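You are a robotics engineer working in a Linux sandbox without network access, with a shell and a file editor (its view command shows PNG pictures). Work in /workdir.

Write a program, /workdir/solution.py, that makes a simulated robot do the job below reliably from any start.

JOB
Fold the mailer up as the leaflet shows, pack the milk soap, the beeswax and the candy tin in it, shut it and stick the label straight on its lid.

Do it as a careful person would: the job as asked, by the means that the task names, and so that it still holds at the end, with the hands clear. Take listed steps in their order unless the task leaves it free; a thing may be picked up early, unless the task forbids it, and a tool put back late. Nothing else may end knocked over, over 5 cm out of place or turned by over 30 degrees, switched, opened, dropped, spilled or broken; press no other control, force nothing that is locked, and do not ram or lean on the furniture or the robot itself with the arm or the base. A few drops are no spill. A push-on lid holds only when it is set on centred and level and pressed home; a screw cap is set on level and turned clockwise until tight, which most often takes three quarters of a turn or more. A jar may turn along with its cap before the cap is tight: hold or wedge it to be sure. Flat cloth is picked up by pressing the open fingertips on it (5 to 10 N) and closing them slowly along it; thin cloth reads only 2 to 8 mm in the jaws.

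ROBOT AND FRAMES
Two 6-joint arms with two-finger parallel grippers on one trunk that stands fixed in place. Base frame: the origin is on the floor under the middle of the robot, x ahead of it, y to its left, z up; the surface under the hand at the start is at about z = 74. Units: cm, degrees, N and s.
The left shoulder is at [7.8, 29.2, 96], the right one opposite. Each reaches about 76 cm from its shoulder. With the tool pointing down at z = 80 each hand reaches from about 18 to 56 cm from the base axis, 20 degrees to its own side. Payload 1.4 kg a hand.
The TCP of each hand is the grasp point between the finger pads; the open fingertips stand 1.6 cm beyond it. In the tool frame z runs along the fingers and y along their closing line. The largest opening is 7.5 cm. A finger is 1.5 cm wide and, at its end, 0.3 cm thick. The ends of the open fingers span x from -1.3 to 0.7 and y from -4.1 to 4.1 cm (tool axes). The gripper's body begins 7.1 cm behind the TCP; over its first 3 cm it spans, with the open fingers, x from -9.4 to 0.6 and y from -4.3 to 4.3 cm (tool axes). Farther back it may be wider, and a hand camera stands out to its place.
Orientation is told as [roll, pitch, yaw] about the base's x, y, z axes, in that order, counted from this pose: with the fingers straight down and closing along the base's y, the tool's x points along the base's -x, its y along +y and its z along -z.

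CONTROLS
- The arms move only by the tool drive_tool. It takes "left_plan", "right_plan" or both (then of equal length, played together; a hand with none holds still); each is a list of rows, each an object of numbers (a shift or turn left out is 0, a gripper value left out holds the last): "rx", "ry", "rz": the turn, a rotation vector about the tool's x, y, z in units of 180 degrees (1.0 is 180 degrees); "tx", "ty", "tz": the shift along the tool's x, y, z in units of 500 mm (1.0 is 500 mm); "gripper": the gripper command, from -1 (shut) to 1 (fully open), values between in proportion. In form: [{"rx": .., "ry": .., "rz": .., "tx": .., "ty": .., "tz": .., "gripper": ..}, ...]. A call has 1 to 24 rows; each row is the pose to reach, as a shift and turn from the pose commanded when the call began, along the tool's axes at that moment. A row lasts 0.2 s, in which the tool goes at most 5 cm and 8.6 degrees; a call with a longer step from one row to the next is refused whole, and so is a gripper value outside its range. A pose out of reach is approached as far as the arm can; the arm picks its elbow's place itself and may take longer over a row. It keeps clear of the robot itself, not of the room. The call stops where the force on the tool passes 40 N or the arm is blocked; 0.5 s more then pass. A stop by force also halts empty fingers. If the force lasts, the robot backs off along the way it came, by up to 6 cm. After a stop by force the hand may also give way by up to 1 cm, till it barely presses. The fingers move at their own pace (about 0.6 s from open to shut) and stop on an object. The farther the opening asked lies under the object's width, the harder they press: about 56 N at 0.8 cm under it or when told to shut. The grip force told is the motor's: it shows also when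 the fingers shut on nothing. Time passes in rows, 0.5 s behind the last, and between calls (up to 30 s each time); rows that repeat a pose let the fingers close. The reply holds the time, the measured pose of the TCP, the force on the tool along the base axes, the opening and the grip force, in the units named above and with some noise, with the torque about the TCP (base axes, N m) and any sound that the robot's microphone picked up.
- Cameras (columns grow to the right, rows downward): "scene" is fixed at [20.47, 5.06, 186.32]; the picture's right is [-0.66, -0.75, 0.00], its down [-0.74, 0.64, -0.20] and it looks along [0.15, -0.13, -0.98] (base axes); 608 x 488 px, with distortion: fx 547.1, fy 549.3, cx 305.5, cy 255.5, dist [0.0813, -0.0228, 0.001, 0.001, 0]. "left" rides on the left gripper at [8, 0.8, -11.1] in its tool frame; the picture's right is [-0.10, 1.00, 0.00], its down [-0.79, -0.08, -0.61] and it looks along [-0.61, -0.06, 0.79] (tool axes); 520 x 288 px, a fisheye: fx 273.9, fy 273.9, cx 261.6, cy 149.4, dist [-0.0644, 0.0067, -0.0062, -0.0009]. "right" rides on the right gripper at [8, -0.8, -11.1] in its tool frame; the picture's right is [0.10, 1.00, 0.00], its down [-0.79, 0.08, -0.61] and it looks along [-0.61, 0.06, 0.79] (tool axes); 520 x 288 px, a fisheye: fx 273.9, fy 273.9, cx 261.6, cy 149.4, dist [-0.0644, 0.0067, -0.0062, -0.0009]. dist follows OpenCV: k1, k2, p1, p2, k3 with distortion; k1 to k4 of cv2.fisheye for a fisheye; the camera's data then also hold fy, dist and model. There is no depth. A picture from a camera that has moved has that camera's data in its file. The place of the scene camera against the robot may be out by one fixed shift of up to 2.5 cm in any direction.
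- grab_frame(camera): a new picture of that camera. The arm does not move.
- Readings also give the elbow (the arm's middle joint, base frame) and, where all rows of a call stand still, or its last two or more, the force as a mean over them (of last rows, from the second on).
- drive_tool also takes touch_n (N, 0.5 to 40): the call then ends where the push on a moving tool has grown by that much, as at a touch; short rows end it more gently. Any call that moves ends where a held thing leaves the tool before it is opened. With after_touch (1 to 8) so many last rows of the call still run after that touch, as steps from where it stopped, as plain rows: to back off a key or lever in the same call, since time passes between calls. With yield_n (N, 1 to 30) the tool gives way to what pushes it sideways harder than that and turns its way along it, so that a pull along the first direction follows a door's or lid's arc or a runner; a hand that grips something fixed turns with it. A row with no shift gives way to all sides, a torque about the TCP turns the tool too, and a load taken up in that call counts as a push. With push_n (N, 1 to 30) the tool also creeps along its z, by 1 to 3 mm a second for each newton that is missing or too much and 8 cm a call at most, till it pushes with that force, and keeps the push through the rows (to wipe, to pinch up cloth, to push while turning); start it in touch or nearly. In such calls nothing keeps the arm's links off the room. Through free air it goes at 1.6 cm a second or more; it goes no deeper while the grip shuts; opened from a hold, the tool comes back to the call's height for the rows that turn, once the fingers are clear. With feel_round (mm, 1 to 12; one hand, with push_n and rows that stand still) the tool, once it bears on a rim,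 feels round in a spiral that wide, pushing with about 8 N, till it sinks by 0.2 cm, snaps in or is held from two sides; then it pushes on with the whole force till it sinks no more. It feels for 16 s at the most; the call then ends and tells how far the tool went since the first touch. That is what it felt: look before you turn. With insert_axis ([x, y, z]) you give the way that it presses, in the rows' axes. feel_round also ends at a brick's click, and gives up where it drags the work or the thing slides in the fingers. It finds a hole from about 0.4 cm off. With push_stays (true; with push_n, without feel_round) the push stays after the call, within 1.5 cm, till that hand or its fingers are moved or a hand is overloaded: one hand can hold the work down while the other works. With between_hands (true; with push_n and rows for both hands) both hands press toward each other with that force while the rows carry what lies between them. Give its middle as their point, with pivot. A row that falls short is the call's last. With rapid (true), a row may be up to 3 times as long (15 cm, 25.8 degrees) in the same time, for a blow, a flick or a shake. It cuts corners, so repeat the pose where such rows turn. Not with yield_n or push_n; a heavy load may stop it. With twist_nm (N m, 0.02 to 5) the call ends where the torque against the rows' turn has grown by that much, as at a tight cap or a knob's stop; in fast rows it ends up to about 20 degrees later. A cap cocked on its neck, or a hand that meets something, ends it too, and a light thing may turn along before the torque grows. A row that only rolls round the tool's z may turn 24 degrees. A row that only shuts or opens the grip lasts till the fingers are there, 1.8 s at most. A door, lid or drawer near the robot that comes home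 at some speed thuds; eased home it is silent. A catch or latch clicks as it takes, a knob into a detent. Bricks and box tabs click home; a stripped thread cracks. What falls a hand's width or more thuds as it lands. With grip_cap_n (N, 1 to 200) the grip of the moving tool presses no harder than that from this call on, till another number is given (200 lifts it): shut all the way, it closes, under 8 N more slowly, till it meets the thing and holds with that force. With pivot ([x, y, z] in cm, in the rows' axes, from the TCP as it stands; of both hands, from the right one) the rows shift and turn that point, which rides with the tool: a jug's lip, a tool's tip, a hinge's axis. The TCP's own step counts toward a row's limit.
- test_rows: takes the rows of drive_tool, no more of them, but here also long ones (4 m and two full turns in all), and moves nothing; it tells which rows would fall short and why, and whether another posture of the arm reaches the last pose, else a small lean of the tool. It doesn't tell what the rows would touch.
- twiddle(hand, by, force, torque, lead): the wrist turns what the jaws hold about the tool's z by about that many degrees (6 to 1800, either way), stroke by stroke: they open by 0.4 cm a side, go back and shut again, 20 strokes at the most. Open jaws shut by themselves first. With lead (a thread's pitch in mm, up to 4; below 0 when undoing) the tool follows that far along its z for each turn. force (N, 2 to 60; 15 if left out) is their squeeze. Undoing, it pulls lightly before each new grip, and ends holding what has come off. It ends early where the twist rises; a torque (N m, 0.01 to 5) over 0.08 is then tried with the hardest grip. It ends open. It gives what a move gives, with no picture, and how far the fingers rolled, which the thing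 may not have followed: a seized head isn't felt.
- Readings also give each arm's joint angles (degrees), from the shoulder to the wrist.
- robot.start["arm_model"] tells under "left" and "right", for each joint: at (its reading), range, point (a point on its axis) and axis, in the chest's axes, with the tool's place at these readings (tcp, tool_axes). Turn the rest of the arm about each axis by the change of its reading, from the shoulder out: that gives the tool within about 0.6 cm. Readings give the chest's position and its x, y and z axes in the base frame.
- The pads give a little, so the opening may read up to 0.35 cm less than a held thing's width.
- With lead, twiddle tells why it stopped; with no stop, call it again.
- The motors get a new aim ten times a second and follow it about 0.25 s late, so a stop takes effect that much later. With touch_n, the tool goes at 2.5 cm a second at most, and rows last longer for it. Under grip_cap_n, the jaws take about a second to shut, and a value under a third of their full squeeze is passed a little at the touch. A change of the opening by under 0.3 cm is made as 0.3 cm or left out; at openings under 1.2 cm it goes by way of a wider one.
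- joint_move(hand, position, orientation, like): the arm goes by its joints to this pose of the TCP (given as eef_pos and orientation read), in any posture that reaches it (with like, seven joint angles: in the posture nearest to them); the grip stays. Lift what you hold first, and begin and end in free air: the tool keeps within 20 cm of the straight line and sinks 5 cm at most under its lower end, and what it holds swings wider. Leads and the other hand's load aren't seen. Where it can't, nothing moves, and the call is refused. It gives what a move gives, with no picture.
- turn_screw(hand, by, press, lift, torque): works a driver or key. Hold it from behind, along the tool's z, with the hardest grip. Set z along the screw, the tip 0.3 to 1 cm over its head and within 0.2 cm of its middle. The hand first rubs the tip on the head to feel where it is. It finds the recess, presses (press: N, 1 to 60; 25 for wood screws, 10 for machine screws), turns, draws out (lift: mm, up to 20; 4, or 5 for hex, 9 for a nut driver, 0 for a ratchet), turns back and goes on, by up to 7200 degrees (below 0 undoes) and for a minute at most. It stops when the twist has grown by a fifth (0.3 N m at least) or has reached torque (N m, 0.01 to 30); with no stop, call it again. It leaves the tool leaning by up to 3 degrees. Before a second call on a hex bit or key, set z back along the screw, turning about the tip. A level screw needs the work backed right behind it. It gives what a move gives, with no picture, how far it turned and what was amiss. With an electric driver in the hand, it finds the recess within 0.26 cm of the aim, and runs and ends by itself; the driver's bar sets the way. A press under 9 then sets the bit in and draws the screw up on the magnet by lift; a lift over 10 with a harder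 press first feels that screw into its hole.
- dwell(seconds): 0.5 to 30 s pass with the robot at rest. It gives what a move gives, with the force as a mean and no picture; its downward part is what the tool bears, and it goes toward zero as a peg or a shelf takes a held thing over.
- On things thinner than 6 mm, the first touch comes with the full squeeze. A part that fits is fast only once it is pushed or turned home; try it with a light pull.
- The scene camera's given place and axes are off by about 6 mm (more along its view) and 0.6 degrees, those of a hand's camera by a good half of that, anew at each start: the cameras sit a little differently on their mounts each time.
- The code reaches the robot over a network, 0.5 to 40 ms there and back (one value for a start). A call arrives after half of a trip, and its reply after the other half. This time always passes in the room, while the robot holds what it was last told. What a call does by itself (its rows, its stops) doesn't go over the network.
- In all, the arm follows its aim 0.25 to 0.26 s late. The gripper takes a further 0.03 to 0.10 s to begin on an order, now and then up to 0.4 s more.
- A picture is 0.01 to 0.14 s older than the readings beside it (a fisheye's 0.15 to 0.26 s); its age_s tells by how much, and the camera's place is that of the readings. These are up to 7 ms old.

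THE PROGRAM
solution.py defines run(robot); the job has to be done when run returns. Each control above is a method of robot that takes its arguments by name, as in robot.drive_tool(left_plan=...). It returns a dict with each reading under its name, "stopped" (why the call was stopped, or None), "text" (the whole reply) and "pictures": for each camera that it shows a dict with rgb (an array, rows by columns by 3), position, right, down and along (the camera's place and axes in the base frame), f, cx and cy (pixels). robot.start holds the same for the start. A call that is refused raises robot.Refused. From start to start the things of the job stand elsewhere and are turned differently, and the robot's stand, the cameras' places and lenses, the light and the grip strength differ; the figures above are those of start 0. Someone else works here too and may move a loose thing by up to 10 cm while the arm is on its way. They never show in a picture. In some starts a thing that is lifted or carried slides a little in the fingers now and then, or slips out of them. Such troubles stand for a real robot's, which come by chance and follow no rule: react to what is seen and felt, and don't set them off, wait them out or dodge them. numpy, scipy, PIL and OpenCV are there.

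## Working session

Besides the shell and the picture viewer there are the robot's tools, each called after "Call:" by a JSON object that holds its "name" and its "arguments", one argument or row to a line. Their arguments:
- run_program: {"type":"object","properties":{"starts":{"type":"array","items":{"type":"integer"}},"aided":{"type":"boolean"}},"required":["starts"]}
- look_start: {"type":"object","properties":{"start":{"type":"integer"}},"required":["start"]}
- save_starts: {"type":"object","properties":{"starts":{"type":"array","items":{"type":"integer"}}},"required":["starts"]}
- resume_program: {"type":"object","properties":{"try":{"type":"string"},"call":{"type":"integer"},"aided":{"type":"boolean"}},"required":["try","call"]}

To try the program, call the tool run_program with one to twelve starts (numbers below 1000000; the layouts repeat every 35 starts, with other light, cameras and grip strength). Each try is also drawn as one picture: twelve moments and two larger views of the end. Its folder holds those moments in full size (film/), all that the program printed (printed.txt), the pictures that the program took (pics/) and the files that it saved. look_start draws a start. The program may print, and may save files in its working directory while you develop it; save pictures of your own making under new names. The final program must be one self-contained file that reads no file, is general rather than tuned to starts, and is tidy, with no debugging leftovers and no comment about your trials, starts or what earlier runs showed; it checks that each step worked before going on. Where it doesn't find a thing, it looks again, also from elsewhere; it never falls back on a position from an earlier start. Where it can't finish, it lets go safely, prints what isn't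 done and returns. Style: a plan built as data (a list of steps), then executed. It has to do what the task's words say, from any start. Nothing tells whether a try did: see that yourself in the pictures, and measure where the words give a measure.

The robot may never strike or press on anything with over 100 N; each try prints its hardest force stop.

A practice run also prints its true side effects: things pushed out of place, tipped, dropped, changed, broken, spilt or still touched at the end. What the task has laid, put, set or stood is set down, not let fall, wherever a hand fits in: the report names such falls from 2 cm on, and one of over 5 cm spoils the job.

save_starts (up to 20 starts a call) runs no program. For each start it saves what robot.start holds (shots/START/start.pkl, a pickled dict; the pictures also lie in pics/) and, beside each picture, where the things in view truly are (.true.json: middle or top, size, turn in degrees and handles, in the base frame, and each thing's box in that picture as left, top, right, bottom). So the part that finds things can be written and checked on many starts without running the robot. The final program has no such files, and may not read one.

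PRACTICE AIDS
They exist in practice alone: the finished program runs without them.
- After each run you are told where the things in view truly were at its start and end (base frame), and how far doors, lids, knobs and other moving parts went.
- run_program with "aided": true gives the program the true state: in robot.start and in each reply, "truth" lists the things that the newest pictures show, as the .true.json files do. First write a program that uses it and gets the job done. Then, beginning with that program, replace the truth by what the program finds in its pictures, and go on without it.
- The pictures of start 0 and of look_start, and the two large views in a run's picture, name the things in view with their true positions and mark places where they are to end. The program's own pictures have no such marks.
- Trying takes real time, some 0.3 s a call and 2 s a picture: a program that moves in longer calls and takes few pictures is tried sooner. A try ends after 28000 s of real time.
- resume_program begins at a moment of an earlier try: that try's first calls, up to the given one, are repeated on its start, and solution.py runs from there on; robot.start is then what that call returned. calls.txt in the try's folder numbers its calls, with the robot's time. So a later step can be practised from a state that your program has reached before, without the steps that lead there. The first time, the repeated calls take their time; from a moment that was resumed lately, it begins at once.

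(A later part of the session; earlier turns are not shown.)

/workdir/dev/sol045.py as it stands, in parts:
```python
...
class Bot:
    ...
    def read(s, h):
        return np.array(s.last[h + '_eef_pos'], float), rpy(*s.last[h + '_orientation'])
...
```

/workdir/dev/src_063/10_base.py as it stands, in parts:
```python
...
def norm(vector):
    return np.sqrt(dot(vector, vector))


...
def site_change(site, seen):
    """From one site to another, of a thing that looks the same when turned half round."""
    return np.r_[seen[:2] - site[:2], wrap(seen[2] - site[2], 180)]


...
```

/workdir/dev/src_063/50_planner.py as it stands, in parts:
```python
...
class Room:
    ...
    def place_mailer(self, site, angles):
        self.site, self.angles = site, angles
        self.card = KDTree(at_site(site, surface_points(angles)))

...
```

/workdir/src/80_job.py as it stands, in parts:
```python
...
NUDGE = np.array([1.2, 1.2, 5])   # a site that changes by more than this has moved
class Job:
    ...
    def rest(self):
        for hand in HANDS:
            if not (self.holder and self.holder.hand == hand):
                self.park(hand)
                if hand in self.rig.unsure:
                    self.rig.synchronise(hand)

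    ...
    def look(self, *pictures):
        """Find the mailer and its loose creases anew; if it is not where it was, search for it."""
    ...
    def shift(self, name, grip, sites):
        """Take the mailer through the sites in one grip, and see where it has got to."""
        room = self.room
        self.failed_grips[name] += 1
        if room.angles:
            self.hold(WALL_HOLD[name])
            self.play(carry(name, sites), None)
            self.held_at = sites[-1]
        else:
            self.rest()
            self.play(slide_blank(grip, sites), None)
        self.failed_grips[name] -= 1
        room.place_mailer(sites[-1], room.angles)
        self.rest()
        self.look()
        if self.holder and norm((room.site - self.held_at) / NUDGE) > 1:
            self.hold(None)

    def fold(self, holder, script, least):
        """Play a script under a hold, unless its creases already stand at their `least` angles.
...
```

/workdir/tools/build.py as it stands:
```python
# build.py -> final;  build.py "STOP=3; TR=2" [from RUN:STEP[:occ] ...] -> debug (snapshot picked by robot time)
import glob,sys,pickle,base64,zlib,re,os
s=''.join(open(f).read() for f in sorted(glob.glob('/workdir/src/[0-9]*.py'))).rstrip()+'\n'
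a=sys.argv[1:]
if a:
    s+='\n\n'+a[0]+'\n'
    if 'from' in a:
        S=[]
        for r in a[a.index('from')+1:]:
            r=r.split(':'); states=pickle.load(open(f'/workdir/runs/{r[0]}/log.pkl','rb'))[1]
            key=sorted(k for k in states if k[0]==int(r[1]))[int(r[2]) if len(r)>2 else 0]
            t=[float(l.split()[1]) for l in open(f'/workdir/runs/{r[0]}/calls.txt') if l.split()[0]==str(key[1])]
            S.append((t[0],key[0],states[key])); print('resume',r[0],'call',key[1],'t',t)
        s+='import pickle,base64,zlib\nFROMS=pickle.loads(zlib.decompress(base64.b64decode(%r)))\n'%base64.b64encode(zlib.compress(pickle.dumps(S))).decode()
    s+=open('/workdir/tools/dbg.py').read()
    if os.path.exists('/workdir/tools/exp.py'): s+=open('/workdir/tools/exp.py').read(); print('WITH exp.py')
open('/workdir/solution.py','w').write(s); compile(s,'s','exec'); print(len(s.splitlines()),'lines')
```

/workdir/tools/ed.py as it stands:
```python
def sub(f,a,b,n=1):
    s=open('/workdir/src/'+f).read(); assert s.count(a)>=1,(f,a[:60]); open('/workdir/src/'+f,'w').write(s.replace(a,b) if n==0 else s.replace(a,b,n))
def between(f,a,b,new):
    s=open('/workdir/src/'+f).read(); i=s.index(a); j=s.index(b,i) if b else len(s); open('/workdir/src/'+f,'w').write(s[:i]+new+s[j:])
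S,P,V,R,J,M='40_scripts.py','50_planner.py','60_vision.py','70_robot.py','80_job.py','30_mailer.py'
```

View /tmp/m.png

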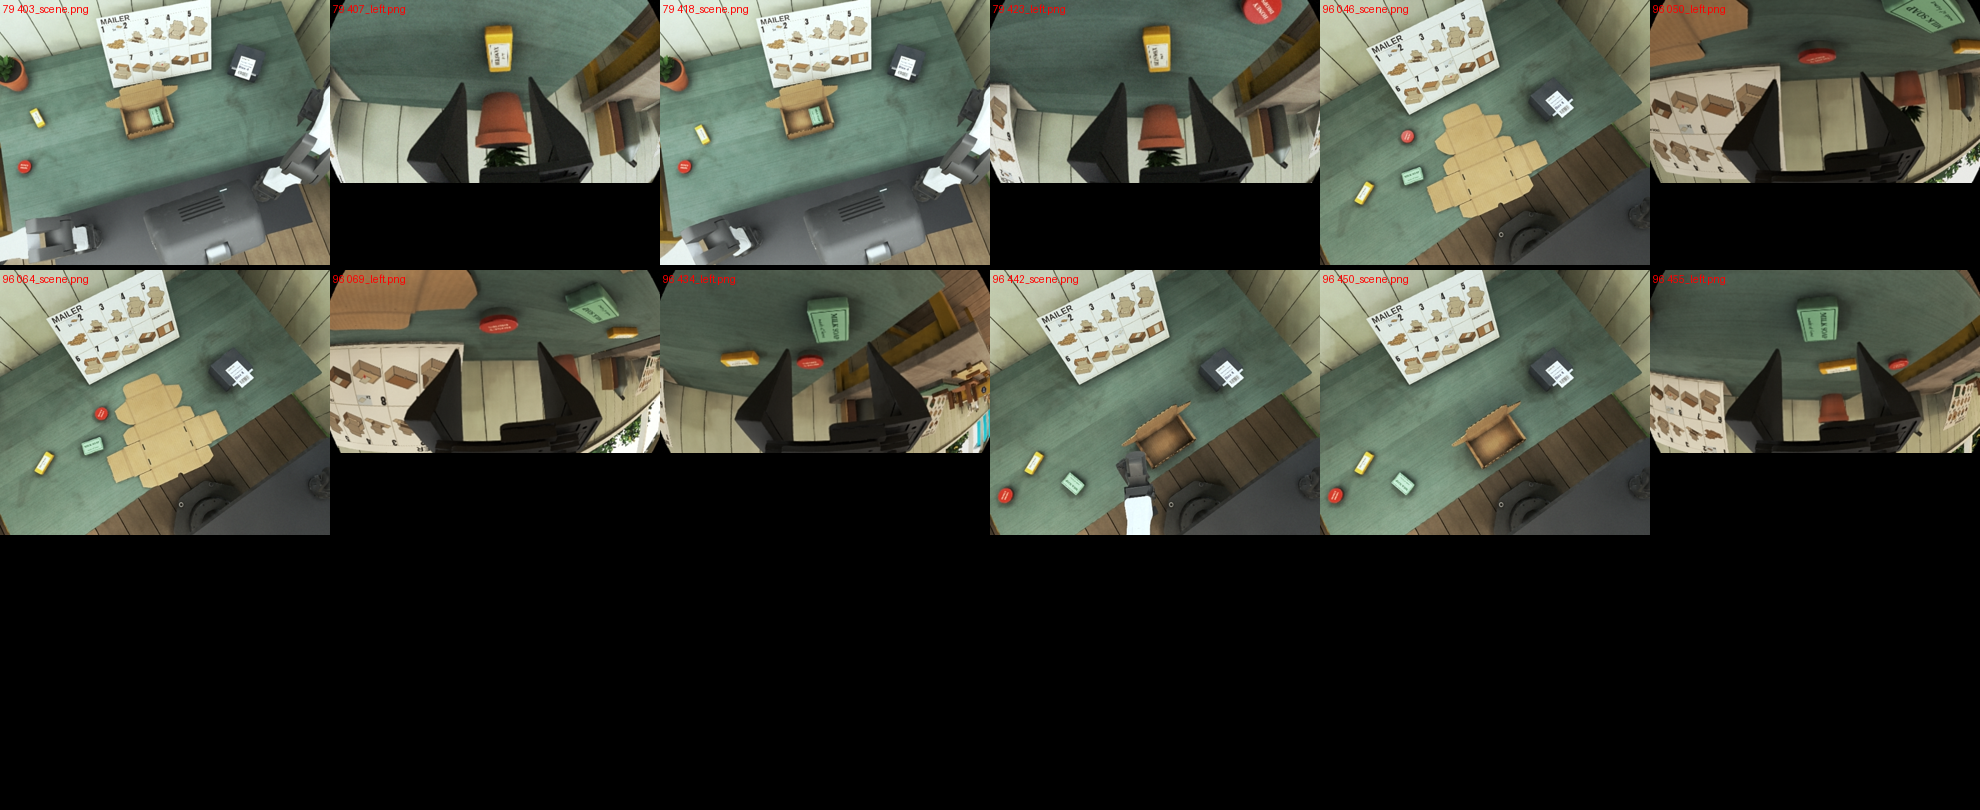

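```bash
cd /workdir; python3 - <<'E'
exec(open('/workdir/tools/ed.py').read())
sub(J,'''        """Take the mailer through the sites in one grip, and see where it has got to."""
''','''        """Take the mailer through the sites in one grip, and see where it has got to. A grip
        counts as failed until the mailer is seen to have made headway in it."""
''')
sub(J,'''        self.failed_grips[name] -= 1
        room.place_mailer(sites[-1], room.angles)
        self.rest()
        self.look()
''','''        room.place_mailer(sites[-1], room.angles)
        self.rest()
        self.look()
        gone, to_go = (norm(site_change(site, room.site) / NUDGE) for site in sites[[0, -1]])
        if gone > to_go / 3 or to_go < 0.7:
            self.failed_grips[name] -= 1
''')
E
diff -r dev/src_063 src; cat tools/dry.py | head -70; grep -n "def site_change" -A6 src/*.py
```

```text
diff -r dev/src_063/60_vision.py src/60_vision.py
350a351,357
> def feeder_has_moved(picture, label):
>     """A hand may hide the label, but the table shows where its feeder no longer stands."""
>     rim = trace_outline(footprint(*FEEDER_SIZE[:2] - [1.8, 2]), 0.5)[0]
>     top = rim + [FEEDER_BEHIND_LABEL, 0, FEEDER_SIZE[2]]
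>     return picture.sample(picture.green, at_site(label, top)[None]).mean() > 0.08
> 
> 
diff -r dev/src_063/80_job.py src/80_job.py
266c266,267
<         """Take the mailer through the sites in one grip, and see where it has got to."""
---
>         """Take the mailer through the sites in one grip, and see where it has got to. A grip
>         counts as failed until the mailer is seen to have made headway in it."""
276d276
<         self.failed_grips[name] -= 1
279a280,282
>         gone, to_go = (norm(site_change(site, room.site) / NUDGE) for site in sites[[0, -1]])
>         if gone > to_go / 3 or to_go < 0.7:
>             self.failed_grips[name] -= 1
469,470c472
<         seen = self.sighted(self.picture('scene'), 'label')
<         if seen is not None and norm(site_change(room.label, seen)[:2]) > 1.2 + 2 * self.tries:
---
>         if self.tries < 2 and feeder_has_moved(self.picture('scene'), room.label):
# offline run on a fake robot with painted pictures:  dry.py STARTS [-v]
exec(open('/workdir/tools/lib.py').read())
V='-v' in sys.argv
class Fake:
    class Refused(Exception): pass
    def __init__(s,n):
        s.start=start(n); s.L=dict(s.start); s.T=truth(n); s.room=randerr(troom(n),n); s.n=n; s.t=0; s.calls=s.pics=0; s.job=None
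        s.items={k:tsite(s.T[k],0) for k in ITEMS}; s.label=tsite(s.T['label']); s.site=tsite(s.T['mailer']); s.w={h:7.5 for h in HANDS}; s.worst={}
        for h in HANDS: seat(s.room.arms[h],h,n)
        s.P={h:(np.array(s.start[h+'_eef_pos']),reading(s.start,h)[1]) for h in HANDS}
    def q(s,h): p,R=s.P[h]; return s.room.arms[h].nominal_joints(p+1.6*R[:,2],R)
    def reply(s,**k):
        for h,(p,R) in s.P.items():
            s.L[h+'_eef_pos']=list(p); s.L[h+'_orientation']=list(Rotation.from_matrix(R@LEVEL).as_euler('xyz',degrees=True)); c=s.job.carried
            if h=='left': s.phase=0 if c not in ITEMS else s.phase+(s.phase==0 and s.w[h]<ITEMS[c].width or s.phase==1 and s.w[h]>ITEMS[c].width)
            s.L[h+'_grip_width']=max(s.w[h],ITEMS[c].width if h=='left' and s.phase==1 else .22)
        return dict(s.L,text='',stopped=None,time=s.t,heard='click',**k)
    def note(s,k,v):
        if v<0:
            f=sys._getframe(); o=[]
            while f:
                if f.f_code.co_filename.endswith('80_job.py'): o.append(f.f_code.co_name)
                f=f.f_back
            k=(k,'T' if 'travel' in o else 'M'); s.worst[k]=min(s.worst.get(k,0),round(float(v),1))
    def drive_tool(s,**a):
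        P0=dict(s.P); n=max(len(a.get(h+'_plan',[])) for h in HANDS); s.calls+=1; s.t+=n*.2+.5; assert 0<n<=24
        for i in range(n):
            H={}
            for h in HANDS:
                if h+'_plan' in a:
                    r=a[h+'_plan'][i]; p0,R0=P0[h]; p=p0+R0@[r['tx'],r['ty'],r['tz']]*50; R=R0@rot(np.array([r['rx'],r['ry'],r['rz']])*180)
                    assert norm(p-s.P[h][0])<5 and norm(turn_between(R,s.P[h][1]))<8.6,'long row'
                    s.P[h]=p,R; s.w[h]=3.75*(r['gripper']+1)
                q,re=s.q(h); A=s.room.arms[h]; H[h]=A.hull(A.nominal(q),s.w[h])
                if h+'_plan' in a:
                    s.note(h[0]+'joint',joint_slack(q)-.01); s.note(h[0]+'reach',re-.01); s.note('trunk',s.room.trunk_clearance(H[h]))
                    if s.job.room.site is not None and sys._getframe(3).f_code.co_name=='travel':
                        hh=A.hull(A.posture(q),s.w[h]); s.note(h[0]+'loose',s.job.room.loose_clearance(hh)); s.note(h[0]+'room',s.job.room.clearance(hh)+.5)
            s.note('gap',hull_gap(H['left'],H['right'])+.3)
        return s.reply()
    def joint_move(s,hand,position,orientation,like):
        s.P[hand]=np.array(position),Rotation.from_euler('xyz',orientation,degrees=True).as_matrix()@LEVEL; s.t+=1; return s.reply()
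    def dwell(s,seconds): s.t+=seconds; return s.reply()
    def grab_frame(s,camera):
        d=dict(s.start['pictures'][camera]); s.pics+=1; j=s.job; r=s.room; P=Picture.__new__(Picture); P.lens=d
        if camera=='scene': P.position,P.axes=camera_pose(d)
        else:
            A=r.arms[camera]; q=s.q(camera)[0]; P.position,P.axes=A.camera(q); p,R=A.camera(q,np.zeros(17)); d.update(position=p,right=R[:,0],down=R[:,1],along=R[:,2])
        im=np.zeros_like(d['rgb']); im[:]=(170,130,90)
        def paint(pts,c):
            pts=np.concatenate([np.linspace(a,b,12) for a,b in zip(pts,np.roll(pts,-1,0))]); cv2.fillPoly(im,[np.round(P.project(pts)*16).astype(np.int32)],c,cv2.LINE_AA,4)
        def box(site,L,W,z): return at_site(site,np.c_[footprint(L,W),np.full(len(footprint(L,W)),z)])
        for x in np.arange(0,70,10):
            for y in np.arange(0,130,10):
                b=box([r.near+x+5,RIGHT[s.n]+y+5,0],10.3,10.4,0)
                if (((b-P.position)@P.axes)[:,2]>-2).all(): paint(b,(105,138,120))
        l=r.leaflet; paint(np.array([[l[0]+l[2]*y+z*.58,l[1]+y,74+z] for y,z in ((-21,0),(21,0),(21,26),(-21,26))]),(240,240,235))
        for z in np.arange(0,7.6,1.5): paint(box(s.label+np.r_[heading(s.label[2])[:2]*3.8,0],12,12.01,z),(50,52,60))
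        if not s.peeled: paint(box(s.label,9,6,7.5),(240,240,245))
        site,ang=(s.site,{}) if j.room.site is None else (s.site,s.ang)
        for pts in np.split(mailer_shape(site,ang).points+UP*.1,RIM_SPLITS): cv2.fillPoly(im,[np.round(P.project(pts)*16).astype(np.int32)],(215,165,105),cv2.LINE_AA,4)
        for k,t in s.items.items():
            if ang.get('lid',0)>30: break
            for z in (0,1,ITEMS[k].height): paint(box(t,*ITEMS[k][:2],z),{'m':(165,215,185),'b':(235,200,60),'c':(215,70,60)}[k[0]])
        if s.peeled=='hand':
            _,ax,mid=label_over_lid(choose_laying(j.room,j.label_hold)[0],3); paint(at_site(site,np.c_[footprint(9,6),np.zeros(4)]@ax.T+mid),(240,240,245))
        if s.peeled=='lid': paint(box(site,9,6,6.6),(240,240,245))
        d['rgb']=im; return s.reply(pictures={camera:d})
    peeled=False; ang={}
_Job=Job
src/10_base.py:96:def site_change(site, seen):
src/10_base.py-97-    """From one site to another, of a thing that looks the same when turned half round."""
src/10_base.py-98-    return np.r_[seen[:2] - site[:2], wrap(seen[2] - site[2], 180)]
src/10_base.py-99-
src/10_base.py-100-
src/10_base.py-101-def segment_distance(a, b):
src/10_base.py-102-    u, v = a[..., 1, :] - a[..., 0, :], b[..., 1, :] - b[..., 0, :]
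```

```bash
cd /workdir; (python3 tools/dry.py "[1,8]" > /tmp/d1.txt 2>&1 &) ; python3 tools/dry.py "[18,13]" > /tmp/d2.txt 2>&1; sleep 15; tail -n 12 /tmp/d1.txt /tmp/d2.txt | cut -c1-250; python3 tools/build.py; python3 -m pyflakes solution.py 2>/dev/null | head; awk 'length>100' solution.py | wc -l; wc -l solution.py
```

```text
==> /tmp/d1.txt <==
   peel [LabelHold(yaw=25, side=1), 28, 4]
The label lies 0.1 cm off the middle of the lid, turned by 0 degrees.
The mailer is folded, packed, shut and labelled.
== 1 sim 998s cpu 160s calls 405 pics 82 [42 14 96] [44  8  0] [44  8  0] [46 -4  0] [46 -4  0] mbc

==> /tmp/d2.txt <==
   peel [LabelHold(yaw=0, side=-1), 36, 4]
The label lies 0.0 cm off the middle of the lid, turned by 0 degrees.
The mailer is folded, packed, shut and labelled.
== 18 sim 881s cpu 68s calls 356 pics 72 [42 10 96] [44  8  0] [44  8  0] [44 -2  0] [44 -2  0] mb
   peel [LabelHold(yaw=0, side=-1), 20, 8]
The label lies 0.1 cm off the middle of the lid, turned by 0 degrees.
The mailer is folded, packed, shut and labelled.
== 13 sim 961s cpu 117s calls 385 pics 78 [40 14 90] [36 20 18] [54  2 18] [46  2  0] [46  2  0] mbc
2600 lines
0
2600 solution.py
```

```bash
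cd /workdir; pkill -f tools/dry.py; rm -rf dev/src_064; cp -r src dev/src_064; grep -c "TR\b\|STOP\b" solution.py
```

```text
0
```

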